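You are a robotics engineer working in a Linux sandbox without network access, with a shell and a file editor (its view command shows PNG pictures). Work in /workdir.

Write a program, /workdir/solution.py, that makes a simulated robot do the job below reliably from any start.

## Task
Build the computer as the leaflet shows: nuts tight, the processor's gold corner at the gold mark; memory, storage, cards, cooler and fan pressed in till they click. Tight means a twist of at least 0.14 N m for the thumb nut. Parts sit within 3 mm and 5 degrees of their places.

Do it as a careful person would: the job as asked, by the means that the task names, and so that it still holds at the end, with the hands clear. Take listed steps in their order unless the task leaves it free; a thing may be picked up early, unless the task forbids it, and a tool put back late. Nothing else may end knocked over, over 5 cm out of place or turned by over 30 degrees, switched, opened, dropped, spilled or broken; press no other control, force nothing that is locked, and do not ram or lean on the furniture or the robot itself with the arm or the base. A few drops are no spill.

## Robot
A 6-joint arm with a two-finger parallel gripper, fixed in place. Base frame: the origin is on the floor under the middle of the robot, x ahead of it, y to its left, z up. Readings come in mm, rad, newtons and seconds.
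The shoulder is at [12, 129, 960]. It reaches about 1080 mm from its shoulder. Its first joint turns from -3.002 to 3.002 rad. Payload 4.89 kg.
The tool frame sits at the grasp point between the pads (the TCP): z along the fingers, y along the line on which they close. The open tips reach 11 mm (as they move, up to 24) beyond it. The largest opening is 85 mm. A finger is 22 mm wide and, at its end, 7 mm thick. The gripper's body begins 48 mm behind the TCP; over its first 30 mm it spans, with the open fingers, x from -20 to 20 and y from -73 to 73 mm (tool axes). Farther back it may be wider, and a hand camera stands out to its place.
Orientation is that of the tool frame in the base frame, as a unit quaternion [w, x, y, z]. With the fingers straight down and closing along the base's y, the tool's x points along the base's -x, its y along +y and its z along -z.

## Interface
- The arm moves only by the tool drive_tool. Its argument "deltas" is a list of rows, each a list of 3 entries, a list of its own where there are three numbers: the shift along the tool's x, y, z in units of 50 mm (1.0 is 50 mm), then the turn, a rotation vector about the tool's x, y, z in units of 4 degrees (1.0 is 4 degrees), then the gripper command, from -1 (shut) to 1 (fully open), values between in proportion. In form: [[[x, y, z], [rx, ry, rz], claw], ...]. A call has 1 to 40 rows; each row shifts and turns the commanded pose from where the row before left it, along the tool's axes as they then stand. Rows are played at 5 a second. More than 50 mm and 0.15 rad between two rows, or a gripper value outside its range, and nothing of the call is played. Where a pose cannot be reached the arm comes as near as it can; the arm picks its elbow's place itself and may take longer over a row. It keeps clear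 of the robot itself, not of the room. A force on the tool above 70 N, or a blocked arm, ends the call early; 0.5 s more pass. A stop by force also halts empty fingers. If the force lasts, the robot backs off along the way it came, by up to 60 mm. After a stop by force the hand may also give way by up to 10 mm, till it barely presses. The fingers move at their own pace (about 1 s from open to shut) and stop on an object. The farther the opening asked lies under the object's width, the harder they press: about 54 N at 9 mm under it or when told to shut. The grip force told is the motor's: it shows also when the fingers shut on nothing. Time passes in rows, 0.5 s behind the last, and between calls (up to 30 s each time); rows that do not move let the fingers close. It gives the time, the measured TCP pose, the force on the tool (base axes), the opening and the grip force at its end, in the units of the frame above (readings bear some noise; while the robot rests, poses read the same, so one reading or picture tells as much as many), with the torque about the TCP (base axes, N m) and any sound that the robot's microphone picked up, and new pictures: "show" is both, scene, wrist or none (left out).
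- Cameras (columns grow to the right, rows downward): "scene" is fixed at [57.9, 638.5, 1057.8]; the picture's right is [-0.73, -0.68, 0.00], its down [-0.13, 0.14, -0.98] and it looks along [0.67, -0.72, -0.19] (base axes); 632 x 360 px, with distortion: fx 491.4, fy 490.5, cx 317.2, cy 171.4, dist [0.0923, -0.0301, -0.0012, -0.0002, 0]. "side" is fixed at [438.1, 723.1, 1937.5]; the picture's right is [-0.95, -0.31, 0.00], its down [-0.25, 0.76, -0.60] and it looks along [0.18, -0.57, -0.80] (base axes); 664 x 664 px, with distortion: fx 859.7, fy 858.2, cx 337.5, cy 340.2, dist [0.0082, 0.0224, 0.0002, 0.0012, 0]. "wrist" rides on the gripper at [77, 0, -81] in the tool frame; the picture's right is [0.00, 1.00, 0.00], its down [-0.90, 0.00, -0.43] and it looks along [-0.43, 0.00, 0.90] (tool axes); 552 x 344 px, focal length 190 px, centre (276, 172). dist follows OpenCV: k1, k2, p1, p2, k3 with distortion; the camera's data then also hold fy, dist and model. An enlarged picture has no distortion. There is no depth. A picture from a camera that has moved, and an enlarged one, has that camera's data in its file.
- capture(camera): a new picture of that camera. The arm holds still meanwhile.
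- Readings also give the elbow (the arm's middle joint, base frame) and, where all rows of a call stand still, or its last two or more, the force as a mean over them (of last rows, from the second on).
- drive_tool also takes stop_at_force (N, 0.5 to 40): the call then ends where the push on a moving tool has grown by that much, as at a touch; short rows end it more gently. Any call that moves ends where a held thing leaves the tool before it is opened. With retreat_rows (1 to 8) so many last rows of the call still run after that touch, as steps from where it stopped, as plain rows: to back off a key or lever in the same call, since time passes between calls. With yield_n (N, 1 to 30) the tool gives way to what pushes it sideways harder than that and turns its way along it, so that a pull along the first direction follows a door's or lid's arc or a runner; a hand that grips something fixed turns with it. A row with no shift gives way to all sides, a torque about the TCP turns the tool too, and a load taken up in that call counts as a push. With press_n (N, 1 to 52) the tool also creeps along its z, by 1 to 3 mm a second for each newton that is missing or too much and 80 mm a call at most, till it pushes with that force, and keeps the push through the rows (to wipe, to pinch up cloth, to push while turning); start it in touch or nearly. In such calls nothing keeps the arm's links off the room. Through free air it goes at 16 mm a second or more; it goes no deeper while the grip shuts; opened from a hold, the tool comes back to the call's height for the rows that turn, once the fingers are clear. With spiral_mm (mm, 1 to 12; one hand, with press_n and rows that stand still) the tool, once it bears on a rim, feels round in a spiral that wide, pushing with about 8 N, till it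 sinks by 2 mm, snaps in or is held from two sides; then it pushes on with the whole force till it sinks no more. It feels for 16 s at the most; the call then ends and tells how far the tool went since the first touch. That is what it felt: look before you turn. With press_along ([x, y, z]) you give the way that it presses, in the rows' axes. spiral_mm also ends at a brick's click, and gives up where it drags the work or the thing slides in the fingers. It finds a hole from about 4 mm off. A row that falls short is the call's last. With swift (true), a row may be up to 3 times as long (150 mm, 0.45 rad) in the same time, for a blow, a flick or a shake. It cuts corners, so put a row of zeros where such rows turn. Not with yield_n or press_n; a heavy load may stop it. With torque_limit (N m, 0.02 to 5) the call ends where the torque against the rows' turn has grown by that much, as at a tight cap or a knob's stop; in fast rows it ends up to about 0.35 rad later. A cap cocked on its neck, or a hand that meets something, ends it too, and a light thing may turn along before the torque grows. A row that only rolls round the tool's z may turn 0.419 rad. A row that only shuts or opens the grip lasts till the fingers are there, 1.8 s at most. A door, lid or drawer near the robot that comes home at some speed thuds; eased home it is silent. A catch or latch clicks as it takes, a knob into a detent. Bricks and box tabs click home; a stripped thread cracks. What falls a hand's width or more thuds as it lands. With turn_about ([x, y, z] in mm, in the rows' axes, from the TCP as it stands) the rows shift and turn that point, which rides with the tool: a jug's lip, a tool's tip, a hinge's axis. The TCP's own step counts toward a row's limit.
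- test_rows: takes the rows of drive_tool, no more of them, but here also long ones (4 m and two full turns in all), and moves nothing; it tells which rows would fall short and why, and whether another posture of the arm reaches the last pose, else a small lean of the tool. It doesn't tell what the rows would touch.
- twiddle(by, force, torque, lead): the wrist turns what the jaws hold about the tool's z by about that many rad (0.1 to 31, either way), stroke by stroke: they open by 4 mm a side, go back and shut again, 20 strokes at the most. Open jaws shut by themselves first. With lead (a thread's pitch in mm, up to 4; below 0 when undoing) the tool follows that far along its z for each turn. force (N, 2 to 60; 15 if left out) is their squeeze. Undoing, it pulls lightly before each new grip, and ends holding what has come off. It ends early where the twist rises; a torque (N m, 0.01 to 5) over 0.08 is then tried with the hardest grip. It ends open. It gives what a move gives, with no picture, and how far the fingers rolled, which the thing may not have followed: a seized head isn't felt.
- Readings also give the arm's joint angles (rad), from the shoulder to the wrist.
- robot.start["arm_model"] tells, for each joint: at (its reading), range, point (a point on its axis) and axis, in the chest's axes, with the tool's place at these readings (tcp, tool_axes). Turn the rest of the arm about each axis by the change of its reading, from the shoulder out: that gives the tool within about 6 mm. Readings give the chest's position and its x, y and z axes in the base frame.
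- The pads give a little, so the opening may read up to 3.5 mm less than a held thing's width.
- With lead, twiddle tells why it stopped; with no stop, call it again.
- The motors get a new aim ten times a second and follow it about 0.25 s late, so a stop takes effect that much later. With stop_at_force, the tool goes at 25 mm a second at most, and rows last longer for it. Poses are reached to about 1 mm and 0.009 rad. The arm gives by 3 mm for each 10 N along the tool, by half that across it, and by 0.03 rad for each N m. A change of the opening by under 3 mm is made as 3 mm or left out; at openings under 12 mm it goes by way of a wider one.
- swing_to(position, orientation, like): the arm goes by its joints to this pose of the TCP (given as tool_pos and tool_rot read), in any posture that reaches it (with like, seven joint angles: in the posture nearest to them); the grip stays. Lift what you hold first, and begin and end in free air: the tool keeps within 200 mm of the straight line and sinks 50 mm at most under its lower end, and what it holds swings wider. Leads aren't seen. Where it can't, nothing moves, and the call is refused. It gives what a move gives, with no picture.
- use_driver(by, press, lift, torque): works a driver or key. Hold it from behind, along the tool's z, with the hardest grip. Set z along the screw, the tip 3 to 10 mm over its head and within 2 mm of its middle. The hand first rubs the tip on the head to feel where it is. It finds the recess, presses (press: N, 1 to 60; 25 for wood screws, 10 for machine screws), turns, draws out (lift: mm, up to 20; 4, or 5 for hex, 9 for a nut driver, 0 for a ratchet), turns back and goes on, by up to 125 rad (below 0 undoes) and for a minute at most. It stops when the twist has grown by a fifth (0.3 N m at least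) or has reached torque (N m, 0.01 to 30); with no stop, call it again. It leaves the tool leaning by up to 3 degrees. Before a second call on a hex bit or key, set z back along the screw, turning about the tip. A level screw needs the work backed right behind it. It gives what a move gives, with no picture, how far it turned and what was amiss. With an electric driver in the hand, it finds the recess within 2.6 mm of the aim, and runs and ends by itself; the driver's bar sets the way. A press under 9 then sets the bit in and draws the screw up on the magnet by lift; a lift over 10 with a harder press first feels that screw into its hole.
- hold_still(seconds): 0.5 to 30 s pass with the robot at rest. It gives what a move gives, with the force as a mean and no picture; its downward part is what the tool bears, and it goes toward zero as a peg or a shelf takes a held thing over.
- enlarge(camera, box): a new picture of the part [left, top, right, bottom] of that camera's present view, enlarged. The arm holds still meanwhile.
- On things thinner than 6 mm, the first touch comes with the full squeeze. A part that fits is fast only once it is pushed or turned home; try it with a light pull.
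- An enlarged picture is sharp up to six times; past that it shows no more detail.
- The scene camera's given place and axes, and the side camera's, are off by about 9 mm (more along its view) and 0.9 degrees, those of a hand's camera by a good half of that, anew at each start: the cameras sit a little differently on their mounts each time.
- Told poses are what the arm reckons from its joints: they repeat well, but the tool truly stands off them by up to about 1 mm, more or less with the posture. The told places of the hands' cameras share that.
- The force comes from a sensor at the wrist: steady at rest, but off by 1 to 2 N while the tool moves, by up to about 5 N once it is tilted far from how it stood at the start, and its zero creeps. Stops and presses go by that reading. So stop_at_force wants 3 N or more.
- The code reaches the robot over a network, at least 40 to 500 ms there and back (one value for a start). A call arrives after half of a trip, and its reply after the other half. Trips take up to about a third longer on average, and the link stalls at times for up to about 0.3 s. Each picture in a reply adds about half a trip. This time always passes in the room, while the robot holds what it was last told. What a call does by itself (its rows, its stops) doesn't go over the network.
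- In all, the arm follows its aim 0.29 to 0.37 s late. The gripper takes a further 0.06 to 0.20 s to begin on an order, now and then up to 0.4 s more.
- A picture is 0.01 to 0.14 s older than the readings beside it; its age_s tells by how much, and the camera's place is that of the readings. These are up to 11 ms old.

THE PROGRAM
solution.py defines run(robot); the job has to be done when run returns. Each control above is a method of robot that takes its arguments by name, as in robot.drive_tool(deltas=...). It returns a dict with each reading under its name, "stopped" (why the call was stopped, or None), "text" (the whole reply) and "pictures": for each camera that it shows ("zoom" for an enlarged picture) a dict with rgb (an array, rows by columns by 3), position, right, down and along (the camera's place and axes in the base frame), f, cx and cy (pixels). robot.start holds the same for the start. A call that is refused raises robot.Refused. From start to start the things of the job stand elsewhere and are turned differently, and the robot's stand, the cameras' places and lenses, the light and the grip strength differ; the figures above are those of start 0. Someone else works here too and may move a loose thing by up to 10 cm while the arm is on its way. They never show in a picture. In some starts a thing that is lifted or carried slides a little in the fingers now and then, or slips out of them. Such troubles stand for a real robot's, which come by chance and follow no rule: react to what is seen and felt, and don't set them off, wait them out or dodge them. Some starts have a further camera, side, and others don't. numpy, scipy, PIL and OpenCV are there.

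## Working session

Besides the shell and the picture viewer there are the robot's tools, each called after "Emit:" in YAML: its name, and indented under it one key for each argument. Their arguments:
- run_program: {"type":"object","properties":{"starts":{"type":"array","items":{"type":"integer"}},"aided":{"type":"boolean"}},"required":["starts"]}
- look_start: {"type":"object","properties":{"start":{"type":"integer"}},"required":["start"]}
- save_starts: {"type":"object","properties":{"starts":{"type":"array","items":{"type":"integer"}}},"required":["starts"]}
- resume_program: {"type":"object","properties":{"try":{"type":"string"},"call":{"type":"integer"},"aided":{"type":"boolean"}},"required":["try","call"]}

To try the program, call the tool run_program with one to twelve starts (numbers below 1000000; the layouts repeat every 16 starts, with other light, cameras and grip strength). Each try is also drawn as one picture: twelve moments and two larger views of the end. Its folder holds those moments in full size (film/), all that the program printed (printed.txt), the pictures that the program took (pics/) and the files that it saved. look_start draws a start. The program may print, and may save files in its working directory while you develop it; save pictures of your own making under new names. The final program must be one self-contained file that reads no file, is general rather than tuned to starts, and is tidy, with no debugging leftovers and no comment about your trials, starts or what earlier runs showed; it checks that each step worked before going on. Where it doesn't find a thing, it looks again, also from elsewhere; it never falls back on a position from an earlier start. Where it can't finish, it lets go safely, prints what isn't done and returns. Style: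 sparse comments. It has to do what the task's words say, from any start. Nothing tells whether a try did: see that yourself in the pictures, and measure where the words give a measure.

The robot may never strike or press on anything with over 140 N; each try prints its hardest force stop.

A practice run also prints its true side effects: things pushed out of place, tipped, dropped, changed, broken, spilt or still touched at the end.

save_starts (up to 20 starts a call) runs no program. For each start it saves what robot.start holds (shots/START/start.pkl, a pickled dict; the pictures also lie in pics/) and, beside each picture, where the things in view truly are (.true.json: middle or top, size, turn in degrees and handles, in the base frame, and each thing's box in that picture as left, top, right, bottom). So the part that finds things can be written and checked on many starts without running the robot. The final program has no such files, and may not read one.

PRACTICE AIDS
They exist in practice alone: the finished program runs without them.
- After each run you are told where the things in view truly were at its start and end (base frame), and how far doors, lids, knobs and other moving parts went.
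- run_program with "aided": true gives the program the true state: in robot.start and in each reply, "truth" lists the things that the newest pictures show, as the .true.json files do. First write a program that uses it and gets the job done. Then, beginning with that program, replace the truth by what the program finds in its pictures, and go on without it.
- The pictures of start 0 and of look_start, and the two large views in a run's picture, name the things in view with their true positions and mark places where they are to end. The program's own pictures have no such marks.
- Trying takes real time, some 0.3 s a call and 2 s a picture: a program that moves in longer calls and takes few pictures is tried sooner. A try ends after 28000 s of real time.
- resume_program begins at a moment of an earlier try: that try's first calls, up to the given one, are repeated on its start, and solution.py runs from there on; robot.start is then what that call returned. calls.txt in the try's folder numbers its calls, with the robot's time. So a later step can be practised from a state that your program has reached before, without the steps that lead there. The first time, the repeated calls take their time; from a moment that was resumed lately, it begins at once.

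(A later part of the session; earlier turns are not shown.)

```bash
cd /workdir && cat src/h_job.py src/z_dev.py
```

```text
# ---------------------------------------------------------------- the job

PRESSES = (20, 35, 52, 52)
PROBES = (0, 0.6, -0.6, -1.2, 1.2, 0.3, -0.3, 0.9, -0.9, 1.7, -1.7, 2.2, -2.2)
PRELOAD = [0.5]
NUT_TORQUE, NUT_RUN, NUT_TRAVEL, TURNING_HEIGHT = 0.22, 39.0, 65.0, 5.5


class Thread:
    """A nut on its stud. Its axis is learnt from where the shut jaws find it."""

    def __init__(self, point, grip, first, last):
        self.point, self.grip, self.first, self.last = point + TURNING_HEIGHT * Z, grip, first, last
        self.weight, self.misses, self.twists, self.turned = 0.3 * np.eye(2), [1.0] * 3, [0.0] * 6, 0.0

    def yaw(self, tool):
        return self.first + 0.25 - (self.first + 0.25 - yaw_of(tool @ inv(self.grip.T))) % (2 * np.pi)

    def tool(self, yaw):
        return flat(*self.point, yaw) @ self.grip.T

    def arc(self, tool, end):
        yaw, step = self.yaw(tool), 0.4 if self.grip.T[2, 2] < -0.999 else 0.13
        path = [self.tool(a) for a in np.linspace(yaw, end, 2 + int(abs(end - yaw) / step))]
        return path[1:] if gap(tool, path[0])[0] < 0.3 and step < 0.2 else between(tool, path[0]) + path[1:]

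    def note(self, tool):
        across = unit(tool[:2, 1])
        miss = (apply(tool @ inv(self.grip.T), self.grip.point) - self.point)[:2] @ across
        self.weight = 0.7 * self.weight + 0.09 * np.eye(2) + np.outer(across, across)
        self.point[:2] += np.linalg.solve(self.weight, across * miss)
        self.misses.append(abs(miss))

    def twist(self, arm, idle):
        """The torque with which the nut resists being tightened."""
        return (arm.torque - idle[1] + cross(arm.at[:3, 3] - self.point, arm.force - idle[0]) / 1000)[2]

    @property
    def tight(self):
        return np.mean(self.twists[-2:]) >= NUT_TORQUE or np.mean(self.twists[-6:]) >= 0.8 * NUT_TORQUE


class Builder(Handler):
    """Puts the parts in their seats. Due is the number of catches that should hold."""

    def __init__(self, robot):
        super().__init__(robot)
        self.seats, self.done, self.due = make_seats(), [], 0

    def goal(self, seat):
        return self.bench.parts[seat.base].T @ seat.T

    def height(self, goal):
        """How far the held part is above its goal."""
        return (self.arm.at @ self.hold)[2, 3] - goal[2, 3]

    def sight(self, seat, part, goal, T):
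        """Views of a part at T and of its seat at the goal, and the goal as they show it."""
        arm, base = self.arm, self.bench.parts[seat.base]
        others, frame = self.bench.others(base, part) + [(part.shape, T)], inv(base.T) @ shift(*goal[:3, 3])
        frame[:3, :3] = np.eye(3)
        points = np.r_[part.shape.corners(goal), part.shape.corners(T)]
        views = [arm.look_at(points, 22)]
        fit = Fit(base.shape, base.T, views[:1], (1, 1, 0.7, 0.002, 0.002, 0.004), others, frame)
        if base is not self.bench.tray:
            fit.search((1.5, 1.5, 0, 0, 0, 0), 0.75)
        fit.refine()
        say('base', base.name, (as_six(inv(base.T @ frame) @ fit.T @ frame) * (1, 1, 1, 1e3, 1e3, 1e3)).round(1), 'sup %.2f' % fit.support, fit.seen)  # dev
        if self.scene_known:
            far = arm.watch(points, 30)
            views += [far] * register(far, base.shape, fit.T, goal[:3, 3], 2, others)
        return views, fit.T @ seat.T @ inv(self.goal(seat)) @ goal

    def line_up(self, seat, goal):
        """Brings the held part just above its guides, and returns the goal as seen from there."""
        arm, part = self.arm, self.held
        aside, rise, seen = shift(*seat.aside * self.goal(seat)[:3, 0]), seat.depth + 16, goal
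        self.travel(lifted(aside @ self.bringing(goal, rise)))
        for _ in range(3):
            before = aside @ self.bringing(seen, rise)
            views, seen = self.sight(seat, part, goal, arm.at @ self.hold)
            self.refit_held(views)
            distance, angle = gap(before, aside @ self.bringing(seen, rise))
            if distance < 2.5 and angle < 0.025:
                break
            arm.move(lifted(aside @ self.bringing(seen, rise)))
        if seat.aside:
            self.advance(aside @ self.bringing(seen, seat.depth + 5))
        arm.move(self.bringing(seen, seat.depth + 4), step=6)
        return seen

    def corner_first(self, seat, goal, lean=1.0):
        """Gets the tab of the held part into its slot: one corner is tried across the slot till it sinks in, and is
        led to the slot's end; then the other comes down. False if the corner finds no way in."""
        arm, tilt = self.arm, lean * (0.02 + 1.7 / seat.tab)

        def tool(place, end, angle=tilt):
            corner = shift(end * seat.tab)
            return self.bringing(goal @ corner @ shift(*place) @ turn(Y, end * angle) @ inv(corner))

        def place(end):
            return apply(inv(goal) @ arm.at @ self.hold, (end * seat.tab, 0, 0)) - end * seat.tab * X

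        above, below = seat.depth + 2.5, seat.depth - 4
        end = max((-1, 1), key=lambda end: (followable([tool((0, 0, above + 3), end)]), end * self.grasp.point[0]))
        for across in PROBES:
            arm.move(tool((-3 * end, across, above), end), step=6)
            arm.line(tool((-3 * end, across, below), end), step=1.2, rest=1, stop_at_force=3.5)
            say('PECK %.1f' % across, place(end).round(2))  # dev
            if place(end)[2] < seat.depth - 1:
                break
        else:
            return False
        depth = max(place(end)[2] + 0.5, below)
        arm.line(tool((3 * end, across, depth), end), step=0.8, rest=1, stop_at_force=3.5)
        say('END', end, place(end).round(2))  # dev
        along = place(end)[0] + PRELOAD[0] * end
        arm.line(tool((along, across, min(depth + 1, seat.depth - 2)), end, 0), step=1.5, angle=0.02, rest=1)
        say('LEVEL', place(end).round(2), place(-end).round(2), ((arm.force) @ goal[:3, :3]).round(1), arm.torque @ goal[:3, :3])  # dev
        return True

    def sink(self, goal, force, idle):
        """Presses the held part down with that force till it goes no deeper."""
        for _ in range(8):
            before = self.height(goal)
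            self.arm.press(force, idle)
            if before - self.height(goal) < 1.5 and self.arm.force[2] - idle[2] > 0.6 * force:
                break

    def regrip(self, goal, idle):
        """Changes to a grip nearer the part's middle, which presses straighter, while it stands in its guides."""
        arm, part, old = self.arm, self.held, self.grasp
        T, obstacles = arm.at @ self.hold, self.bench.obstacles(part)
        slid = np.linalg.norm((apply(arm.at, old.pads[:3, 3]) - apply(T, old.point))[:2])
        for grip in usable(part):
            if grip.cost > old.cost + slid / 12 - 1.1:
                return
            if grip.seats and grip.T[:3, 1] @ old.T[:3, 1] > 0.99:
                stance = Stance(grip, pose(T[:3, 3], goal[:3, :3]))
                if strain(stance.tool(), grip.width, grip.width + 5, 5, obstacles) < np.inf:
                    say('REGRIP', old.label, grip.label)  # dev
                    arm.ease(idle)
                    self.let_go(4)
                    arm.move(stance.tool(), step=12)
                    idle[:] = arm.force
                    if not self.close_on(part, stance):
                        part.forget()
                        raise Failed('it was lost in a change of grip')
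                    return

    def press_home(self, idle, caught):
        """Presses harder and harder till more catches than that hold."""
        for force in PRESSES:
            if self.arm.caught <= caught:
                self.arm.press(force, idle)
        self.arm.ease(idle)

    def insert(self, seat, goal):
        """Lowers the held part into its guides, feeling for them if it meets their rim, and presses it home."""
        arm = self.arm
        for attempt in range(4):
            seen = self.line_up(seat, goal)
            idle = arm.force.copy()
            if seat.tab and not self.corner_first(seat, seen):
                inside = False
            else:
                arm.line(raised(arm.aim, -4 - self.height(seen)) if seat.tab else self.bringing(seen, -4), step=4, rest=1, stop_at_force=5)
                say('TOUCH', seat.name, 'height %.1f' % self.height(seen))  # dev
                if not seat.tab and (self.height(seen) > seat.inside or seat.depth < 3 and (attempt > 0 or not seat.clicks)):
                    arm.push(idle[2] + 11, 8, spiral_mm=3)
                inside = self.height(seen) < seat.inside
            if seat.clicks and inside and arm.caught <= self.due:
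                self.regrip(seen, idle)
                self.press_home(idle, self.due)
            arm.ease(idle)
            say('RESULT', seat.name, 'caught', arm.caught - self.due, 'height %.1f' % self.height(seen))  # dev
            if arm.caught > self.due if seat.clicks else inside:
                return seen
            arm.move(raised(arm.aim, seat.depth + 6 - self.height(seen)), step=8)
        raise Failed('it would not go in')

    def reach_for(self, stance):
        """Brings the open jaws round a part that is in its seat."""
        self.come_near(stance)
        if not self.advance(stance.tool()):
            raise Failed('something is in the way')

    def secure(self):
        """Presses the clicked parts home again, the latest first, as long as one has been heard to come loose."""
        arm = self.arm
        for seat in reversed(self.done):
            if seat.clicks and arm.caught < self.due:
                part = self.bench.parts[seat.name]
                place = Place(part, raised(part.T, 1), self.bench.obstacles(part), 5, self.seating(part))
                stance = min(map(place.stance, place.choices), key=lambda stance: stance.cost + stance.grip.cost)
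                if stance.cost < np.inf:
                    self.reach_for(stance)
                    idle, T = arm.force.copy(), part.T
                    if self.close_on(part, stance):
                        self.press_home(idle, arm.caught)
                        self.let_go(5)
                    part.T = T
                    self.retreat()
        if arm.caught < self.due:
            raise Failed('a catch has come loose')

    def seating(self, part):
        return [grip for grip in usable(part) if grip.seats]

    def stroke(self, part, goal):
        """The grip that can turn the nut farthest about its stud, and the yaws where that turn begins and ends."""
        obstacles, best = self.bench.obstacles(part), (0.5, None, 0, 0)
        for grip in self.seating(part):
            first, last_roll = None, 0
            for yaw in bearing(goal[:3, 3]) + np.arange(3.2, -3.3, -0.2):
                tool = raised(flat(*goal[:3, 3], yaw), TURNING_HEIGHT) @ grip.T
                if strain(tool, grip.width, grip.opening(), 20, obstacles) > 4:
                    first = None
                    continue
                roll = posture(tool)[0][5]
                first, last_roll = yaw if first is None or abs(roll - last_roll) > 1 else first, roll
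                if first - yaw > best[0]:
                    best = first - yaw, grip, first, yaw
            if best[0] > 2.5:
                break
        say('STROKE', round(best[0], 1), best[1] and best[1].label)  # dev
        if best[1] is None:
            raise Failed('there is no room to turn it')
        return best[1:]

    def run_down(self, thread, idle):
        """One long stroke with a light grip; True if the nut begins to resist."""
        arm = self.arm
        guard = {} if thread.grip.T[2, 2] < -0.999 else {'stop_at_force': 8}
        for _ in range(6):
            yaw = thread.yaw(arm.aim)
            end = max(thread.last, yaw - (1.6 if max(thread.misses[-3:]) > 0.5 else 7))
            whole = arm.play(thread.arc(arm.aim, end), torque_limit=0.25, **guard)
            thread.note(arm.at)
            thread.turned += yaw - thread.yaw(arm.at)
            twist = thread.twist(arm, idle)
            say('twist %.2f turned %.1f miss %.1f' % (twist, thread.turned, thread.misses[-1]))  # dev
            if (whole and end == thread.last) or (not whole and twist > 0.09):
                break
        return twist > 0.09 or thread.turned > NUT_RUN

    def snug_up(self, thread, idle):
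        """Short turns with the hardest grip; False if the nut turns out to be still free."""
        arm = self.arm
        for k, yaw in enumerate(np.arange(thread.first - 0.12, max(thread.last, thread.first - 2), -0.12)):
            arm.play([thread.tool(yaw)])
            thread.turned += 0.12
            thread.twists.append(thread.twist(arm, idle))
            say('snug %.2f' % thread.twists[-1])  # dev
            if thread.tight or (k > 0 and max(thread.twists[-2:]) < 0.08):
                break
        return max(thread.twists[-2:]) >= 0.08

    def tighten(self, part, thread):
        """Screws the nut down, stroke by stroke, till it is tight."""
        arm, grip, snug, doubts = self.arm, thread.grip, False, 2
        if np.linalg.norm(apply(arm.at, grip.pads[:3, 3]) - thread.point) > 25:
            self.reach_for(Stance(grip, flat(*thread.point, thread.first)))
        for stroke in range(100):
            arm.opening = grip.opening()
            arm.glide([arm.aim] + thread.arc(arm.aim, thread.first))
            idle = arm.force, arm.torque
            arm.grip(0 if snug else grip.width - 3)
            if arm.width < grip.width - 2.5:
                part.fixed = False
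                part.forget()
                raise Failed('it is not on its stud')
            thread.note(arm.at)
            thread.point[2] -= 1.0 * (stroke == 0)
            snug = self.snug_up(thread, idle) if snug else self.run_down(thread, idle)
            thread.point[2] += 1.0 * (stroke == 0)
            if thread.tight and thread.turned < 0.75 * NUT_RUN and doubts:
                thread.point[2] += 1.5
                thread.twists, snug, doubts = [0.0] * 6, False, doubts - 1
            if thread.tight or thread.turned > NUT_TRAVEL:
                break
        say('NUT turned %.1f' % thread.turned, np.round(thread.twists[-4:], 2), (thread.point - part.T[:3, 3]).round(1))  # dev
        arm.grip(grip.opening())
        if not thread.tight:
            raise Failed('it would not get tight')

    def inspect(self, seat, part):
        """Looks at the part in its seat. If it is seen to lie otherwise, it counts as loose again."""
        goal = part.T
        views, seen = self.sight(seat, part, goal, goal)
        level = inv(pose(rotation=seen[:3, :3]))
        fit = Fit(part.shape, seen, views, (1, 1, 3, 0.03, 0.03, 0.02), self.bench.others(part), level)
        fit.search((1, 1, 5, 0, 0, 0), 1).refine()
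        distance, angle = gap(seen, fit.T)
        say('INSPECT', part.name, (as_six(inv(seen @ level) @ fit.T @ level) * (1, 1, 1, 1e3, 1e3, 1e3)).round(1), 'sup %.2f q %.2f' % (fit.support, fit.quality()), [len(h) for h in fit.hits])  # dev
        if fit.support > 0.5 and distance < 2.2 and angle < 0.06:
            if part is self.bench.board:
                part.T = flat(*fit.T[:3, 3], yaw_of(fit.T))
        elif not seat.clicks and part.kind != 'nut' and self.examine(part, goal):
            off = min(np.max(np.divide(gap(goal @ S, part.T), (3, 0.08 if part.fold else 0.3))) for S in part.alike)
            say('EXAMINED', part.name, round(off, 2))  # dev
            if off > 1:
                part.fixed = False
                raise Failed('it is not in its seat')
            part.T = goal

    def choose(self, part, goal):
        """Makes the nearest of the like loose parts the one for this seat."""
        like = [other for other in self.bench.loose() if other.kind == part.kind and other.T is not None]
        if not part.fold and part in like:
            nearest = min(like, key=lambda other: gap(other.T, goal)[0])
            part.T, part.last, nearest.T, nearest.last = nearest.T, nearest.last, part.T, part.last

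    def install(self, seat):
        part, goal = self.bench.parts[seat.name], self.goal(seat)
        stroke = self.stroke(part, goal) if part.kind == 'nut' else None
        if not part.fixed:
            self.choose(part, goal)
            like = self.fetch(part, goal, seat.depth + 16, stroke[:1] if stroke else self.seating(part))
            like = self.goal(seat) @ inv(goal) @ (flat(*goal[:3, 3], stroke[1]) if stroke else like)
            seen = self.insert(seat, like)
            self.let_go(min(5, self.grasp.gape))
            found, part.T, part.fixed = part.T, like, True
            if stroke:
                part.T = pose(np.r_[found[:2, 3], seen[2, 3]])
        if stroke:
            thread = Thread(part.T[:3, 3], *stroke)
            self.tighten(part, thread)
            part.T = self.goal(seat)
        self.due = max(self.due, self.arm.caught)
        self.retreat()
        self.inspect(seat, part)
        if part is self.bench.board or not self.scene_known:
            self.place_scene_camera()
        if stroke and np.linalg.norm((thread.point - part.T[:3, 3])[:2]) > 2:
            self.look_around(self.bench.board.middle)

    def regroup(self, seat):
        """Gets the hand empty and free after a mishap, and looks at how things stand."""
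        arm, part = self.arm, self.bench.parts[seat.name]
        if seat.clicks and arm.caught > self.due:
            if self.held is not None:
                self.let_go(5)
            part.T, part.fixed = self.goal(seat), True
        if self.held is not None:
            self.put_away()
        else:
            if arm.width > max(1, arm.opening + 1):
                arm.grip(arm.width + 5)
            arm.move(lifted(arm.aim @ shift(z=-30), 20))
        if part.T is not None:
            self.look_around(self.goal(seat)[:3, 3])

    def complete(self, seat):
        """Does one step of the leaflet, and sets about it anew after a mishap."""
        for attempt in range(6):
            try:
                if attempt:
                    self.regroup(seat)
                if seat not in self.done:
                    self.install(seat)
                    self.done.append(seat)
                self.secure()
                checkpoint(self, 'done ' + seat.name)  # dev
                return
            except Failed as error:
                say('MISHAP', seat.name, repr(error))  # dev
                reason = error
                if isinstance(error, Lost):
                    self.note_loss()
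                checkpoint(self, 'mishap ' + seat.name)  # dev
        raise Failed(f'{seat.name}: {reason}')

    def withdraw(self):
        """Puts down what is held and takes the hand clear of the work."""
        try:
            if self.held is not None:
                self.put_away()
        except Failed:
            if self.held is not None:
                self.arm.least_width = 0
                self.arm.line(raised(self.arm.aim, -150), step=5, stop_at_force=4)
                self.let_go(6)
        self.arm.line(lifted(self.arm.aim @ shift(z=-30), 120))


def run(robot):
    builder = Builder(robot)
    try:
        builder.survey()
        for seat in builder.seats:
            builder.complete(seat)
    except Failed as error:
        print('Stopped:', error)
    left = [seat.name for seat in builder.seats if seat not in builder.done]
    print('Not done: ' + ', '.join(left) if left else 'All parts are in place.')
    try:
        builder.withdraw()
    except Failed as error:
        print('The hand could not be withdrawn:', error)


import pickle, time, base64, zlib
_TRUTH=[]; _L=open('log.txt','w'); _N=[0]; _T0=time.time(); _CALLS=[0]; LENSES={}
np.set_printoptions(precision=2,suppress=True,linewidth=200)
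def say(*a):
    print(*a,file=_L); _L.flush()
def world(b):
    a=b.arm
    return dict(calls=_CALLS[0],arm={k:getattr(a,k) for k in('aim','at','opening','settled','least_width','caught')},cams={c.name:dict(c.__dict__) for c in (a.wrist,a.scene)},
           parts={n:(p.T,p.fixed,p.last,p.racked) for n,p in b.bench.parts.items()},leaflet=b.bench.scenery[0][1] if b.bench.scenery else None,
           held=b.held and b.held.name,hold=b.hold,grasp=b.grasp and b.grasp.__dict__,scene_known=b.scene_known,due=b.due,done=[s.name for s in b.done])
def log(kind,*a):
    if kind=='play':
        arm,part,opt=a; e=arm.at[:3,3]-part[-1][:3,3]; r=part[-1][:3,:3]@as_six(inv(part[-1])@arm.at)[3:]
        extra=[l for l in arm.text.split('\n') if l.split(':')[0] not in('time','tool_pos','tool_rot','ft_force','mean force','wrist_torque','width','grip_force','joint angles','elbow','chest position','chest axes','stops so far',"joints allow a turn about the tool's z of")]
        opt={k:round(v,2) for k,v in opt.items() if k!='press_along'}
        say('  #%d %s n%d at %s e %s %s F %s M %s w %.1f g %.0f %s %s'%(_CALLS[0],arm.text.split('\n')[0][6:],len(part)-1,arm.at[:3,3].round(1),e.round(1),(r*1000).round().astype(int),arm.force.round(1),arm.torque,arm.width,arm.grip_force,opt or '',' | '.join(extra).replace("the force on the tool changed by as much as was asked; the commanded pose now lies on the row's line, as far along as the tool got",'touch')))
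    elif kind=='look':
        arm,v=a[:2]; v.n=_CALLS[0]
        if _TRUTH: pickle.dump(_TRUTH[0],open('t%03d.pkl'%v.n,'wb'))
        ok,buf=cv2.imencode('.png',v.rgb)
        pickle.dump(dict(png=buf,f=v.f,centre=v.centre,told=v.told,tool=v.tool,width=arm.width,mount=v.mount.copy(),white=v.white.copy(),far=len(a)>2),open('v%03d.pkl'%v.n,'wb'))
        say('  view',v.n,'f %.0f'%v.f,'far'*(len(a)>2))
    elif kind in('held','fallen'):
        b=a[0]; d=world(b); d['views']=[(v.n,v.mount.copy()) for v in a[-1]]; d['part']=b.held.name if kind=='held' else a[1].name
        pickle.dump(d,open('%s%03d.pkl'%(kind[0],_CALLS[0]),'wb'))
    elif kind=='truth':
        b=a[0]; part=b.held
        if not _TRUTH: return
        c=part.shape.corners(np.eye(4)); mid=(c.min(0)+c.max(0))/2; est=apply(part.T,mid)
        things=[t for t in _TRUTH[0] if 'centre' in t and t['name']=={'nut':'thumb nut'}.get(part.kind,part.kind)]
        if things:
            t=min(things,key=lambda t:np.linalg.norm(t['centre']-est)); R=b.arm.at[:3,:3]
            say('TRUE',part.name,'vs nominal',((t['centre']-apply(b.arm.at@inv(b.grasp.T),mid))@R).round(1),'vs hold',((t['centre']-est)@R).round(1),'tilt',t['tilt'])
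    else: say(kind,*a)
class Counting:
    def __init__(self,robot): self._r=robot
    def __getattr__(self,k):
        v=getattr(self._r,k)
        if k in('start','Refused'): return v
        def call(**kw):
            _CALLS[0]+=1
            r=v(**kw)
            if r.get('truth'): _TRUTH[:]=[r['truth']]
            return r
        return call
def checkpoint(b,name):
    pickle.dump(world(b),open('cp%03d.pkl'%_CALLS[0],'wb')); say('== checkpoint',_CALLS[0],name,'cpu %.0f'%time.process_time())
def unpack(blob):
    d=pickle.loads(zlib.decompress(base64.b64decode(blob)))
    for n,c in d['cams'].items():
        T=c['told']; LENSES[n]=dict(rgb=np.zeros((int(c['size'][1]),int(c['size'][0]),3)),f=c['f'],cx=c['centre'][0],cy=c['centre'][1],dist=c['distortion'],position=T[:3,3],right=T[:3,0],down=T[:3,1],along=T[:3,2])
    return d
def restore(b,d):
    _CALLS[0]=d['calls']
    for k,v in d['arm'].items(): setattr(b.arm,k,v)
    for c in (b.arm.wrist,b.arm.scene): c.__dict__.update(d['cams'][c.name])
    for n,v in d['parts'].items(): p=b.bench.parts[n]; p.T,p.fixed,p.last,p.racked=v
    if d['leaflet'] is not None: b.bench.scenery=[(leaflet_shape(),d['leaflet'])]
    b.scene_known,b.due,b.done=d['scene_known'],d['due'],[s for s in b.seats if s.name in d['done']]
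    if d['held']:
        b.held,b.hold=b.bench.parts[d['held']],d['hold']; b.grasp=min(GRIPS[b.held.kind],key=lambda g:np.abs(g.T-d['grasp']['T']).sum())
```

```bash
cd /workdir && cat src/b_vision.py
```

```text
# ---------------------------------------------------------------- models and pictures

RED, BROWN, COPPER, GOLD, GREEN, BLUE, NAVY, BLACK, DARK, PALE = range(10)


class Shape:
    """Edge samples of a part, spots of known colour, and the boxes that make up its body."""

    def __init__(self, step=2.0):
        self.step = step
        self.points, self.tangents, self.bulge = np.zeros((0, 3)), np.zeros((0, 3)), np.zeros(0)
        self.low, self.high = np.zeros((0, 3)), np.zeros((0, 3))
        self.spots, self.colours = np.zeros((0, 3)), np.zeros(0, int)

    def add(self, points, tangents, bulge=0.0):
        self.points = np.vstack([self.points, points])
        self.tangents = np.vstack([self.tangents, np.broadcast_to(tangents, points.shape)])
        self.bulge = np.r_[self.bulge, np.full(len(points), bulge)]
        return self

    def line(self, a, b, bulge=0.0):
        a, b = np.array(a, float), np.array(b, float)
        length = np.linalg.norm(b - a)
        if length > 2.5:
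            t = np.linspace(1 / length, 1 - 1 / length, max(2, int(length / self.step)))
            self.add(a + t[:, None] * (b - a), (b - a) / length, bulge)
        return self

    def loop(self, corners):
        for a, b in zip(corners, corners[1:] + corners[:1]):
            self.line(a, b)
        return self

    def rect(self, x0, x1, y0, y1, z):
        return self.loop([(x0, y0, z), (x1, y0, z), (x1, y1, z), (x0, y1, z)])

    def circle(self, centre, radius, u=X, v=Y):
        a = np.linspace(0, 2 * np.pi, max(16, int(2 * np.pi * radius / self.step)), endpoint=False)[:, None]
        return self.add(centre + radius * (np.cos(a) * u + np.sin(a) * v), np.cos(a) * v - np.sin(a) * u)

    def solid(self, x0, x1, y0, y1, z0, z1):
        self.low = np.vstack([self.low, (x0, y0, z0)])
        self.high = np.vstack([self.high, (x1, y1, z1)])
        return self

    def box(self, x0, x1, y0, y1, z0, z1, foot=True):
        self.rect(x0, x1, y0, y1, z1)
        if foot:
            self.rect(x0, x1, y0, y1, z0)
        for x in (x0, x1):
            for y in (y0, y1):
                self.line((x, y, z0), (x, y, z1))
        return self.solid(x0, x1, y0, y1, z0, z1)

    def walls(self, x, y, dx, dy, wall, z0, z1):
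        """A rim around an opening that reaches dx and dy either way from (x, y)."""
        x0, x1, y0, y1 = x - dx - wall, x + dx + wall, y - dy - wall, y + dy + wall
        self.rect(x0, x1, y0, y1, z1).rect(x0, x1, y0, y1, z0).rect(x - dx, x + dx, y - dy, y + dy, z1)
        self.solid(x0, x - dx, y0, y1, z0, z1).solid(x + dx, x1, y0, y1, z0, z1)
        return self.solid(x0, x1, y0, y - dy, z0, z1).solid(x0, x1, y + dy, y1, z0, z1)

    def rod(self, x, y, z0, z1, radius):
        for bulge in (radius, -radius):
            self.line((x, y, z0), (x, y, z1), bulge)
        return self

    def drum(self, x, y, z0, z1, radius, foot=True):
        self.rod(x, y, z0, z1, radius).circle((x, y, z1), radius)
        if foot:
            self.circle((x, y, z0), radius)
        for a in np.radians([15, 35, 55, 75]):
            dx, dy = radius * np.cos(a), radius * np.sin(a)
            self.solid(x - dx, x + dx, y - dy, y + dy, z0, z1)
        return self

    def paint(self, colour, xs, ys, zs):
        spots = np.stack(np.meshgrid(xs, ys, zs), -1).reshape(-1, 3)
        self.spots, self.colours = np.vstack([self.spots, spots]), np.r_[self.colours, np.full(len(spots), colour)]
        return self

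    def include(self, other, offset):
        for name in ('points', 'low', 'high', 'spots'):
            setattr(self, name, np.vstack([getattr(self, name), getattr(other, name) + offset]))
        for name in ('tangents', 'bulge', 'colours'):
            setattr(self, name, np.concatenate([getattr(self, name), getattr(other, name)]))
        return self

    @property
    def middle(self):
        volumes = np.prod(self.high - self.low, axis=1)
        return volumes @ (self.low + self.high) / 2 / volumes.sum()

    def corners(self, T):
        mix = np.array(list(np.ndindex(2, 2, 2)))[:, None]
        return apply(T, (self.low * mix + self.high * (1 - mix)).reshape(-1, 3))

    def boxes(self, T):
        """Rows of centre, three axes and half sizes, for the solids at this pose."""
        axes = np.broadcast_to(T[:3, :3].T, (len(self.low), 3, 3))
        centres, halves = apply(T, (self.low + self.high) / 2), (self.high - self.low) / 2
        return np.concatenate([centres[:, None], axes, halves[:, None]], 1)

    def hides(self, eye, points, margin=-0.15):
        """Which of the points are out of sight from the eye, all in the shape's frame."""
        if not len(self.low) or not len(points):
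            return np.zeros(len(points), bool)
        ray = (points - eye)[:, None, :]
        ray = np.where(np.abs(ray) < 1e-9, 1e-9, ray)
        a, b = (self.low - margin - eye) / ray, (self.high + margin - eye) / ray
        near, far = np.minimum(a, b).max(2), np.maximum(a, b).min(2)
        return ((near < far) & (near < 1) & (far > 0)).any(1)


def camera_pose(picture):
    return rigid(pose(picture['position'], np.stack([picture[k] for k in ('right', 'down', 'along')], 1)))


class View:
    """A picture with its camera. The mount corrects the camera's told place, white its colour cast.
    Screens are the robot's own bodies, as (shape, pose) pairs."""

    def __init__(self, picture, tool, screens, mount, white):
        self.rgb = np.ascontiguousarray(picture['rgb'])
        self.f, self.centre = float(picture['f']), np.float32([picture['cx'], picture['cy']]) - 0.5
        self.told, self.tool, self.screens, self.mount, self.white = camera_pose(picture), tool, screens, mount, white
        self.size = np.array(self.rgb.shape[1::-1])
        self.blurred = {}

    @property
    def camera(self):
        return self.told @ self.mount

    def from_tool(self):
        """The same view in the tool's frame, in which a held part stands still."""
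        view, back = copy.copy(self), inv(self.tool)
        view.told, view.tool, view.screens = back @ self.told, np.eye(4), [(s, back @ T) for s, T in self.screens]
        return view

    def pixels(self, local):
        return self.f * local[..., :2] / np.maximum(local[..., 2:], 1) + self.centre

    def project(self, points):
        return self.pixels(apply(inv(self.camera), points))

    def on_level(self, uv, z):
        camera = self.camera
        uv = (np.asarray(uv, float) - self.centre) / self.f
        ray = np.concatenate([uv, np.ones(uv.shape[:-1] + (1,))], -1) @ camera[:3, :3].T
        return camera[:3, 3] + ray * (z - camera[2, 3]) / ray[..., 2:]

    def inside(self, uv, border=0):
        u, v, (right, bottom) = uv[..., 0], uv[..., 1], self.size - 1 - border
        return (u >= border) & (v >= border) & (u <= right) & (v <= bottom)

    def sample(self, uv, blur=0.7):
        """Colours at these pixels, on a scale that lifts the dark ones."""
        if blur not in self.blurred:
            self.blurred[blur] = cv2.GaussianBlur(16 * np.sqrt(self.rgb.astype(np.float32) + 8), (0, 0), blur)
        flat_uv = uv.reshape(-1, 2).astype(np.float32)
        grid = np.zeros((-(-len(flat_uv) // 1024) * 1024, 2), np.float32)
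        grid[:len(flat_uv)] = flat_uv
        colours = cv2.remap(self.blurred[blur], grid.reshape(-1, 1024, 2), None, cv2.INTER_LINEAR,
                            borderMode=cv2.BORDER_REPLICATE)
        return colours.reshape(-1, 3)[:len(flat_uv)].reshape(uv.shape[:-1] + (3,))

    def masks(self):
        rgb = cv2.GaussianBlur(self.rgb / (255 * self.white), (0, 0), 0.7).astype(np.float32)
        hue, rich, bright = cv2.split(cv2.cvtColor(rgb, cv2.COLOR_RGB2HSV))
        hue, usual = (hue + 30) % 360 - 30, np.percentile(bright, 65)
        rich = rich * (bright > 0.06)
        bands = [(-20, 6, 0.3), (2, 17, 0.3), (12, 35, 0.35), (33, 68, 0.22), (100, 175, 0.22), (190, 250, 0.28),
                 (210, 250, 0.66)]
        masks = [(hue > low) & (hue < high) & (rich > least) for low, high, least in bands]
        masks += [(bright < share * usual) & (rich < 0.4) for share in (0.45, 0.72)]
        return np.array(masks + [(bright > 0.95 * usual) & (rich < 0.25)])

    def coloured(self, uv, colours):
        u, v = np.moveaxis(np.clip(np.rint(uv), 0, self.size - 1).astype(int), -1, 0)
        return self.masks[colours, v, u] & self.inside(uv)

    def blobs(self, colour, level, least, most):
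        """Middles, on that level, of the patches of a colour whose area lies between least and most."""
        mask = self.masks[colour].astype(np.uint8)
        scale = (self.camera[2, 3] - level) / self.f
        kernel = np.ones((1 + 2 * int(np.sqrt(least) / scale / 8),) * 2, np.uint8)
        mask = cv2.morphologyEx(cv2.morphologyEx(mask, cv2.MORPH_CLOSE, kernel), cv2.MORPH_OPEN, kernel)
        found = []
        for contour in cv2.findContours(mask, cv2.RETR_LIST, cv2.CHAIN_APPROX_NONE)[0]:
            if len(contour) < 5 or cv2.contourArea(contour, True) > 0:
                continue
            rim = self.on_level(contour[:, 0], level)
            if np.all((rim - self.camera[:3, 3]) @ self.camera[:3, 2] > 0):
                middle, sides, _ = cv2.minAreaRect(rim[:, :2].astype(np.float32))
                if least < (sides[0] + scale) * (sides[1] + scale) < most:
                    found.append(np.r_[middle, level])
        return found

    def blocked(self, points, others=()):
        """Which points the robot or the other (shape, pose) pairs cover."""
        hidden = np.zeros(len(points), bool)
        for shape, T, margin in [(*thing, 0.3) for thing in self.screens] + [(*thing, -0.1) for thing in others]:
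            back = inv(T)
            hidden |= shape.hides(apply(back, self.camera[:3, 3]), apply(back, points), margin)
        return hidden

    def outline(self, shape, T, others=()):
        """The shape's edge points and tangents that this view should show, in the shape's frame."""
        eye = apply(inv(T), self.camera[:3, 3])
        side = np.cross(shape.tangents, unit(shape.points - eye))
        slant = np.linalg.norm(side, axis=1)
        points = shape.points + shape.bulge[:, None] * side / np.maximum(slant, 1e-6)[:, None]
        local = apply(inv(self.camera) @ T, points)
        keep = np.flatnonzero(self.inside(self.pixels(local), 4) & (local[:, 2] > 20) & (slant > 0.25))
        keep = keep[~shape.hides(eye, points[keep])]
        keep = keep[~self.blocked(apply(T, points[keep]), others)]
        return points[keep], shape.tangents[keep]

    def spots(self, shape, T, others=()):
        """The shape's coloured spots that this view should show, and their colours."""
        local = apply(inv(self.camera) @ T, shape.spots)
        keep = self.inside(self.pixels(local), 2) & (local[:, 2] > 20)
        keep &= ~shape.hides(apply(inv(T), self.camera[:3, 3]), shape.spots)
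        keep &= ~self.blocked(apply(T, shape.spots), others)
        return shape.spots[keep], shape.colours[keep]

    def edges_near(self, T, points, tangents, reach):
        """Pixel, normal, mm per pixel, and offsets and strengths of the edges that cross each normal."""
        to_camera = inv(self.camera) @ T
        local = apply(to_camera, points)
        uv = self.pixels(local)
        along = unit(self.pixels(apply(to_camera, points + 0.2 * tangents)) - uv)
        normal = along[:, ::-1] * (1, -1)
        scale = local[:, 2] / self.f
        half = int(np.clip(reach / np.median(scale), 3, 60)) + 2
        steps = np.arange(-half, half + 1.0)
        spread = np.linspace(-1, 1, 5)[:, None] * np.clip(0.7 / np.median(scale), 1, 4)
        profile = self.sample(uv[:, None, None] + steps[:, None, None] * normal[:, None, None]
                              + spread * along[:, None, None]).mean(2)
        slope = np.linalg.norm(profile[:, 2:] - profile[:, :-2], axis=2) / 2
        a, b, c = slope[:, :-2], slope[:, 1:-1], slope[:, 2:]
        peak = (b > a) & (b >= c) & (b > 2.0)
        offset = steps[2:-2] + 0.5 * (a - c) / np.minimum(a - 2 * b + c, -1e-6)
        peak &= self.inside(uv[:, None] + offset[..., None] * normal[:, None], 1.5)
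        return uv, normal, scale, offset, np.where(peak, b, 0)


PLANAR = (50, 50, 1e-3, 1e-6, 1e-6, 1)
FREE = (50, 50, 20, 0.3, 0.3, 1)


class Fit:
    """A shape's pose, fitted to the edges in some views. Slack is how far each of its six coordinates may stray."""

    def __init__(self, shape, T, views, slack=PLANAR, others=(), frame=None):
        self.shape, self.T, self.views, self.others = shape, T, views, others
        self.frame = np.eye(4) if frame is None else frame
        self.start, self.slack = T, np.array(slack, float)
        self.seen, self.support, self.sigma = 0, 0.0, np.full(6, np.inf)

    def measure(self, reach):
        self.marks = []
        for view in self.views:
            points, tangents = view.outline(self.shape, self.T, self.others)
            if len(points):
                self.marks.append((view, points) + view.edges_near(self.T, points, tangents, reach))

    def equations(self, width):
        """Normal equations for the pose (first six) and the camera's mount (last six)."""
        H, g, self.hits = np.zeros((12, 12)), np.zeros(12), []
        for view, points, uv, normal, scale, offset, strength in self.marks:
            to_camera = inv(view.camera) @ self.T
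            local = apply(to_camera, points)
            miss = (offset - ((view.pixels(local) - uv) * normal).sum(1)[:, None]) * scale[:, None]
            spread = np.maximum(width, 0.7 * scale)[:, None]
            weight = strength / (strength + 6) * np.exp(-0.5 * (miss / spread) ** 2)
            rows = np.arange(len(points))
            best = weight.argmax(1)
            miss, weight = miss[rows, best], weight[rows, best]
            pull = np.c_[normal, -(normal * local[:, :2]).sum(1) / local[:, 2]]
            own = pull @ to_camera[:3, :3] @ self.frame[:3, :3]
            J = np.c_[own, np.cross(apply(inv(self.frame), points), own), -pull, -np.cross(local, pull)]
            trust = weight / np.maximum(0.5, 1.5 * scale) ** 2
            H += J.T @ (J * trust[:, None])
            g += J.T @ (miss * trust)
            self.hits.append(np.minimum(1, weight / 0.3) * (np.abs(miss) < np.maximum(0.5, 1.2 * scale)))
        self.seen = sum(map(len, self.hits))
        self.support = sum(hits.sum() for hits in self.hits) / max(self.seen, 1)
        strayed = as_six(inv(self.start @ self.frame) @ self.T @ self.frame)
        H[:6, :6] += np.diag(self.slack ** -2)
        g[:6] -= strayed / self.slack ** 2
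        return H, g

    def move(self, six):
        self.T = rigid(self.T @ self.frame @ nudge(six) @ inv(self.frame))

    def refine(self, widths=(1.0, 0.5, 0.3)):
        for width in widths:
            self.measure(3 * width + 0.5)
            for _ in range(6):
                H, g = self.equations(width)
                self.move(np.linalg.solve(H[:6, :6], g[:6]))
        self.sigma = np.sqrt(np.diag(np.linalg.inv(H[:6, :6])))
        return self

    def colour_match(self):
        hits = [view.coloured(view.project(apply(self.T, spots)), colours)
                for view in self.views for spots, colours in [view.spots(self.shape, self.T, self.others)]]
        return (np.concatenate(hits).sum() + 0.5) / (sum(map(len, hits)) + 1)

    def quality(self):
        return self.support * np.sqrt(self.colour_match()) * min(1, self.seen / (0.3 * len(self.shape.points)))

    def evidence(self, other):
        """The support among those edges that would show elsewhere in the other fit."""
        total, count = 4.0, 8
        for (view, points, _, normal, scale, _, _), hits in zip(self.marks, self.hits):
            moved = view.project(apply(other.T, points)) - view.project(apply(self.T, points))
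            telling = np.abs((moved * normal).sum(1)) * scale > 0.8
            total, count = total + hits[telling].sum(), count + telling.sum()
        return total / count

    def search(self, spans, grain):
        """Moves to the best pose on a grid that reaches spans either way in each of the six coordinates."""
        self.score = 0.0
        sights = [(view, *view.outline(self.shape, self.T, self.others), *view.spots(self.shape, self.T, self.others))
                  for view in self.views]
        sights = [s for s in sights if len(s[1]) > 3]
        if not sights:
            return self
        arm = np.sqrt(np.mean(apply(inv(self.frame), np.vstack([s[1] for s in sights])) ** 2) * 3)
        axes = [np.linspace(-s, s, 2 * int(np.ceil(s * (arm if k > 2 else 1) / grain)) + 1)
                for k, s in enumerate(spans)]
        grid = np.stack(np.meshgrid(*axes, indexing='ij'), -1).reshape(-1, 6).astype(np.float32)
        turns = Rotation.from_rotvec(grid[:, 3:]).as_matrix().astype(np.float32)
        edges, colour = np.zeros((2, len(grid)))
        total, used, painted = sum(len(s[1]) for s in sights), 0, 0
        for view, points, tangents, spots, colours in sights:
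            pick = np.linspace(0, len(points) - 1, min(len(points), 3 + 200 * len(points) // total)).astype(int)
            used, painted = used + len(pick), painted + len(spots)
            to_camera = (inv(view.camera) @ self.T @ self.frame).astype(np.float32)
            points, spots = (apply(inv(self.frame), p).astype(np.float32) for p in (points[pick], spots))
            tangents = (tangents[pick] @ self.frame[:3, :3]).astype(np.float32)
            blur = max(0.8, round(grain * view.f / np.median(apply(to_camera, points)[:, 2])) / 2)
            for i in range(0, len(grid), 500):
                R = (to_camera[:3, :3] @ turns[i:i + 500]).transpose(0, 2, 1)
                origin = (grid[i:i + 500, :3] @ to_camera[:3, :3].T + to_camera[:3, 3])[:, None]
                local = points @ R + origin
                uv = view.pixels(local)
                along = view.pixels(local + tangents @ R) - uv
                normal = along[..., ::-1] * np.float32([blur, -blur]) / np.hypot(along[..., :1], along[..., 1:] + 1e-6)
                step = view.sample(uv + normal, blur) - view.sample(uv - normal, blur)
                step = np.sqrt(np.einsum('...k,...k', step, step))
                edges[i:i + 500] += (step / (step + 15) * view.inside(uv)).sum(1)
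                colour[i:i + 500] += view.coloured(view.pixels(spots @ R + origin), colours).sum(1)
        score = edges / used + 0.4 * colour / (painted + 2)
        self.score = score.max()
        self.move(grid[score.argmax()].astype(float))
        return self


def calibrate(fit, mount):
    """Fits the pose and, in place, the mount that the views share. Each view first finds its edges alone."""
    alone = [Fit(fit.shape, fit.T, [view], (20, 20, 10, 0.02, 0.02, 0.03), fit.others) for view in fit.views]
    alone = [f.search((15, 15, 8, 0, 0, 0.015), 3).refine((2, 1, 0.5)) for f in alone]
    fit.marks = [mark for f in alone if f.support > 0.6 for mark in f.marks]
    slack = np.array([8, 8, 8, 0.02, 0.02, 0.02])
    for width in (20, 5, 2, 1, 0.5, 0.3):
        if width < 2:
            fit.measure(3 * width + 0.5)
        for _ in range(6):
            H, g = fit.equations(width)
            H[6:, 6:] += np.diag(slack ** -2)
            g[6:] -= as_six(mount) / slack ** 2
            step = np.linalg.solve(H, g)
            fit.move(step[:6])
            mount[:] = mount @ nudge(step[6:])
    return fit


def register(view, shape, T, point, span, others):
    """Corrects, in place, the mount of a far view so that it shows the shape at T; False if it doesn't fit."""
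    frame = inv(T) @ pose(point, view.camera[:3, :3])
    fit = Fit(shape, T, [view], (span, span, span / 2) + (span / 1500,) * 3, others, frame)
    if span > 10:
        fit.search((span, span, 0, 0, 0, 0.02), 3).refine((3, 2))
    fit.search((2, 2, 0, 0, 0, 0), 0.7).refine()
    say('register', (as_six(inv(T @ frame) @ fit.T @ frame) * (1, 1, 1, 1e3, 1e3, 1e3)).round(1), 'sup %.2f' % fit.support, fit.seen)  # dev
    fits = bool(fit.support > 0.6 and fit.seen > 40)
    if fits:
        view.mount[:] = inv(view.told) @ T @ inv(fit.T) @ view.camera
    return fits
```

```bash
cd /workdir && cat exp/slot.py exp/all.py exp/common.py mk.sh && cat ctx.py | head -30 && ls runs | tail -30 | tr '\n' ' ' && nproc && free -g | head -2
```

```text
def trial(b,seat,like,k,rng):
    arm=b.arm
    seen=b.line_up(seat,like); idle=arm.force.copy()
    off=np.zeros(3) if k==0 else rng.normal(size=3)*(0.8,0.5,0.004)
    lean,pre=[(1,.5),(1,0),(1,1),(.7,.5),(1.4,.5),(1,.5)][k]; PRELOAD[0]=pre
    g=seen@flat(off[0],off[1],0,off[2])
    say('TRIAL',seat.name,k,'lean',lean,'pre',pre,'off',(off*(1,1,1000)).round(1),'idle',(idle@g[:3,:3]).round(1),b.grasp.label)
    ok=b.corner_first(seat,g,lean)
    rel=lambda:(as_six(inv(seen)@arm.at@b.hold)*(1,1,1,1e3,1e3,1e3)).round(1)
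    if ok:
        arm.line(raised(arm.aim,-4 if seat.clicks else -8),step=1.2,rest=1,stop_at_force=3.5)
        say('DOWN',rel(),((arm.force-idle)@g[:3,:3]).round(1),arm.torque@g[:3,:3],'caught',arm.caught-b.due)
    if k==5 and ok:
        if seat.clicks: b.regrip(seen,idle); b.press_home(idle,b.due)
        else: arm.line(b.bringing(seen,-4),step=4,rest=1,stop_at_force=5)
        say('HOME',rel(),'caught',arm.caught-b.due)
        return True
    if arm.caught>b.due: say('EARLY CLICK'); return True
    arm.move(raised(arm.aim,seat.depth+8-b.height(seen)),step=6)
    return False
def run(robot):
    b,arm,P,S=begin(robot); rng=np.random.default_rng(int(abs(robot.start['pictures']['scene']['position'][0])*100))
    b.survey(); checkpoint(b,'surveyed')
    S['mainboard'].T=np.eye(4); S['mainboard'].depth=STUD_TOP
    if not attempt(b,S['mainboard']): return
    for name in ('memory stick 1','network card','graphics card','drive'):
        seat,part=S[name],P[name]; say('START',name)
        if float(arm.text.split('\n')[0][6:])>800: break
        try:
            goal=b.goal(seat); like=b.fetch(part,goal,seat.depth+16,b.seating(part))
            for k in range(6):
                if name=='drive' and k in(1,2,3): continue
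                if trial(b,seat,like,k,rng): b.let_go(5); part.T,part.fixed=like,True; b.due=arm.caught; b.retreat(); break
            else: b.let_go(5); part.T,part.fixed=like,True; b.retreat()
        except Exception as e:
            say('FAILED',name,repr(e)); say(traceback.format_exc())
            if b.held is not None: b.let_go(6)
            part.fixed=True; part.T=None; b.due=arm.caught
            try: arm.line(lifted(arm.aim@shift(z=-30),60))
            except Exception: pass
    b.withdraw()
def run(robot):
    b,arm,P,S=begin(robot)
    if not STATE: b.survey(); checkpoint(b,'surveyed')
    for s in b.seats:
        if s not in b.done and not attempt(b,s) and s.name in('mainboard',): break
    b.withdraw(); say('END',len(b.done)); print('done',len(b.done))
import traceback
def begin(robot):
    d=unpack(STATE) if STATE else None
    b=Builder(Counting(robot))
    if d: restore(b,d)
    return b,b.arm,b.bench.parts,{s.name:s for s in b.seats}
def attempt(b,seat):
    say('START',seat.name)
    try:
        b.complete(seat); return True
    except Exception as e:
        say('FAILED',seat.name,repr(e)); checkpoint(b,'failed'); print('FAILED',seat.name,repr(e)[:80])
        if not isinstance(e,Failed): say(traceback.format_exc())
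        try: b.withdraw()
        except Exception: say(traceback.format_exc())
        b.bench.parts[seat.name].fixed=True; b.due=b.arm.caught
        return False
#!/bin/bash
# mk.sh exp.py [checkpoint.pkl] : dev build = src + dev layer + experiment (overrides run); STATE holds the checkpoint
cat src/[a-z]_*.py > solution.py
if [ -n "$2" ]; then python3 -c "import zlib,base64;print('STATE=%r'%base64.b64encode(zlib.compress(open('$2','rb').read())))" >> solution.py; else echo "STATE=None" >> solution.py; fi
cat exp/common.py $1 >> solution.py; python3 -m py_compile solution.py
import sys,re,glob
# ctx.py RUN START regex before after [max] [width]
a=sys.argv; L=open(glob.glob('runs/%s_start%s'%(a[1],a[2]))[0]+'/log.txt').read().split('\n')
L=[l for l in L if not(l.startswith('    cand') or l.startswith('  view') or 'checkpoint' in l or l.startswith('route'))]
n=0; W=int(a[7]) if len(a)>7 else 190
for i,l in enumerate(L):
    if re.search(a[3],l):
        for x in L[max(0,i-int(a[4])):i+int(a[5])+1]:
            x=re.sub(' +',' ',x).replace('np.float64','').replace('array','').replace('[ ','[').replace('stop_at_force','saf').replace("'press_n': ",'P').replace("'spiral_mm': ",'S').replace('the tool went since the first touch','went')
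            x=re.sub(r'(\.\d\d)\d+',r'\1',x); x=re.sub(r' M \[[^]]*\]','',x); print(x[:W])
        print('--'); n+=1
        if n>=(int(a[6]) if len(a)>6 else 1): break
020_start24 020_start25 020_start28 020_start29 020_start30 021_start18 022_start32 022_start34 022_start36 022_start37 022_start38 022_start39 022_start41 022_start42 022_start43 022_start44 022_start45 022_start47 023_start48 023_start49 023_start51 023_start52 023_start53 023_start56 023_start57 023_start58 023_start60 023_start61 023_start62 023_start63 2
               total        used        free      shared  buff/cache   available
Mem:               3           0           3           0           0           3
```

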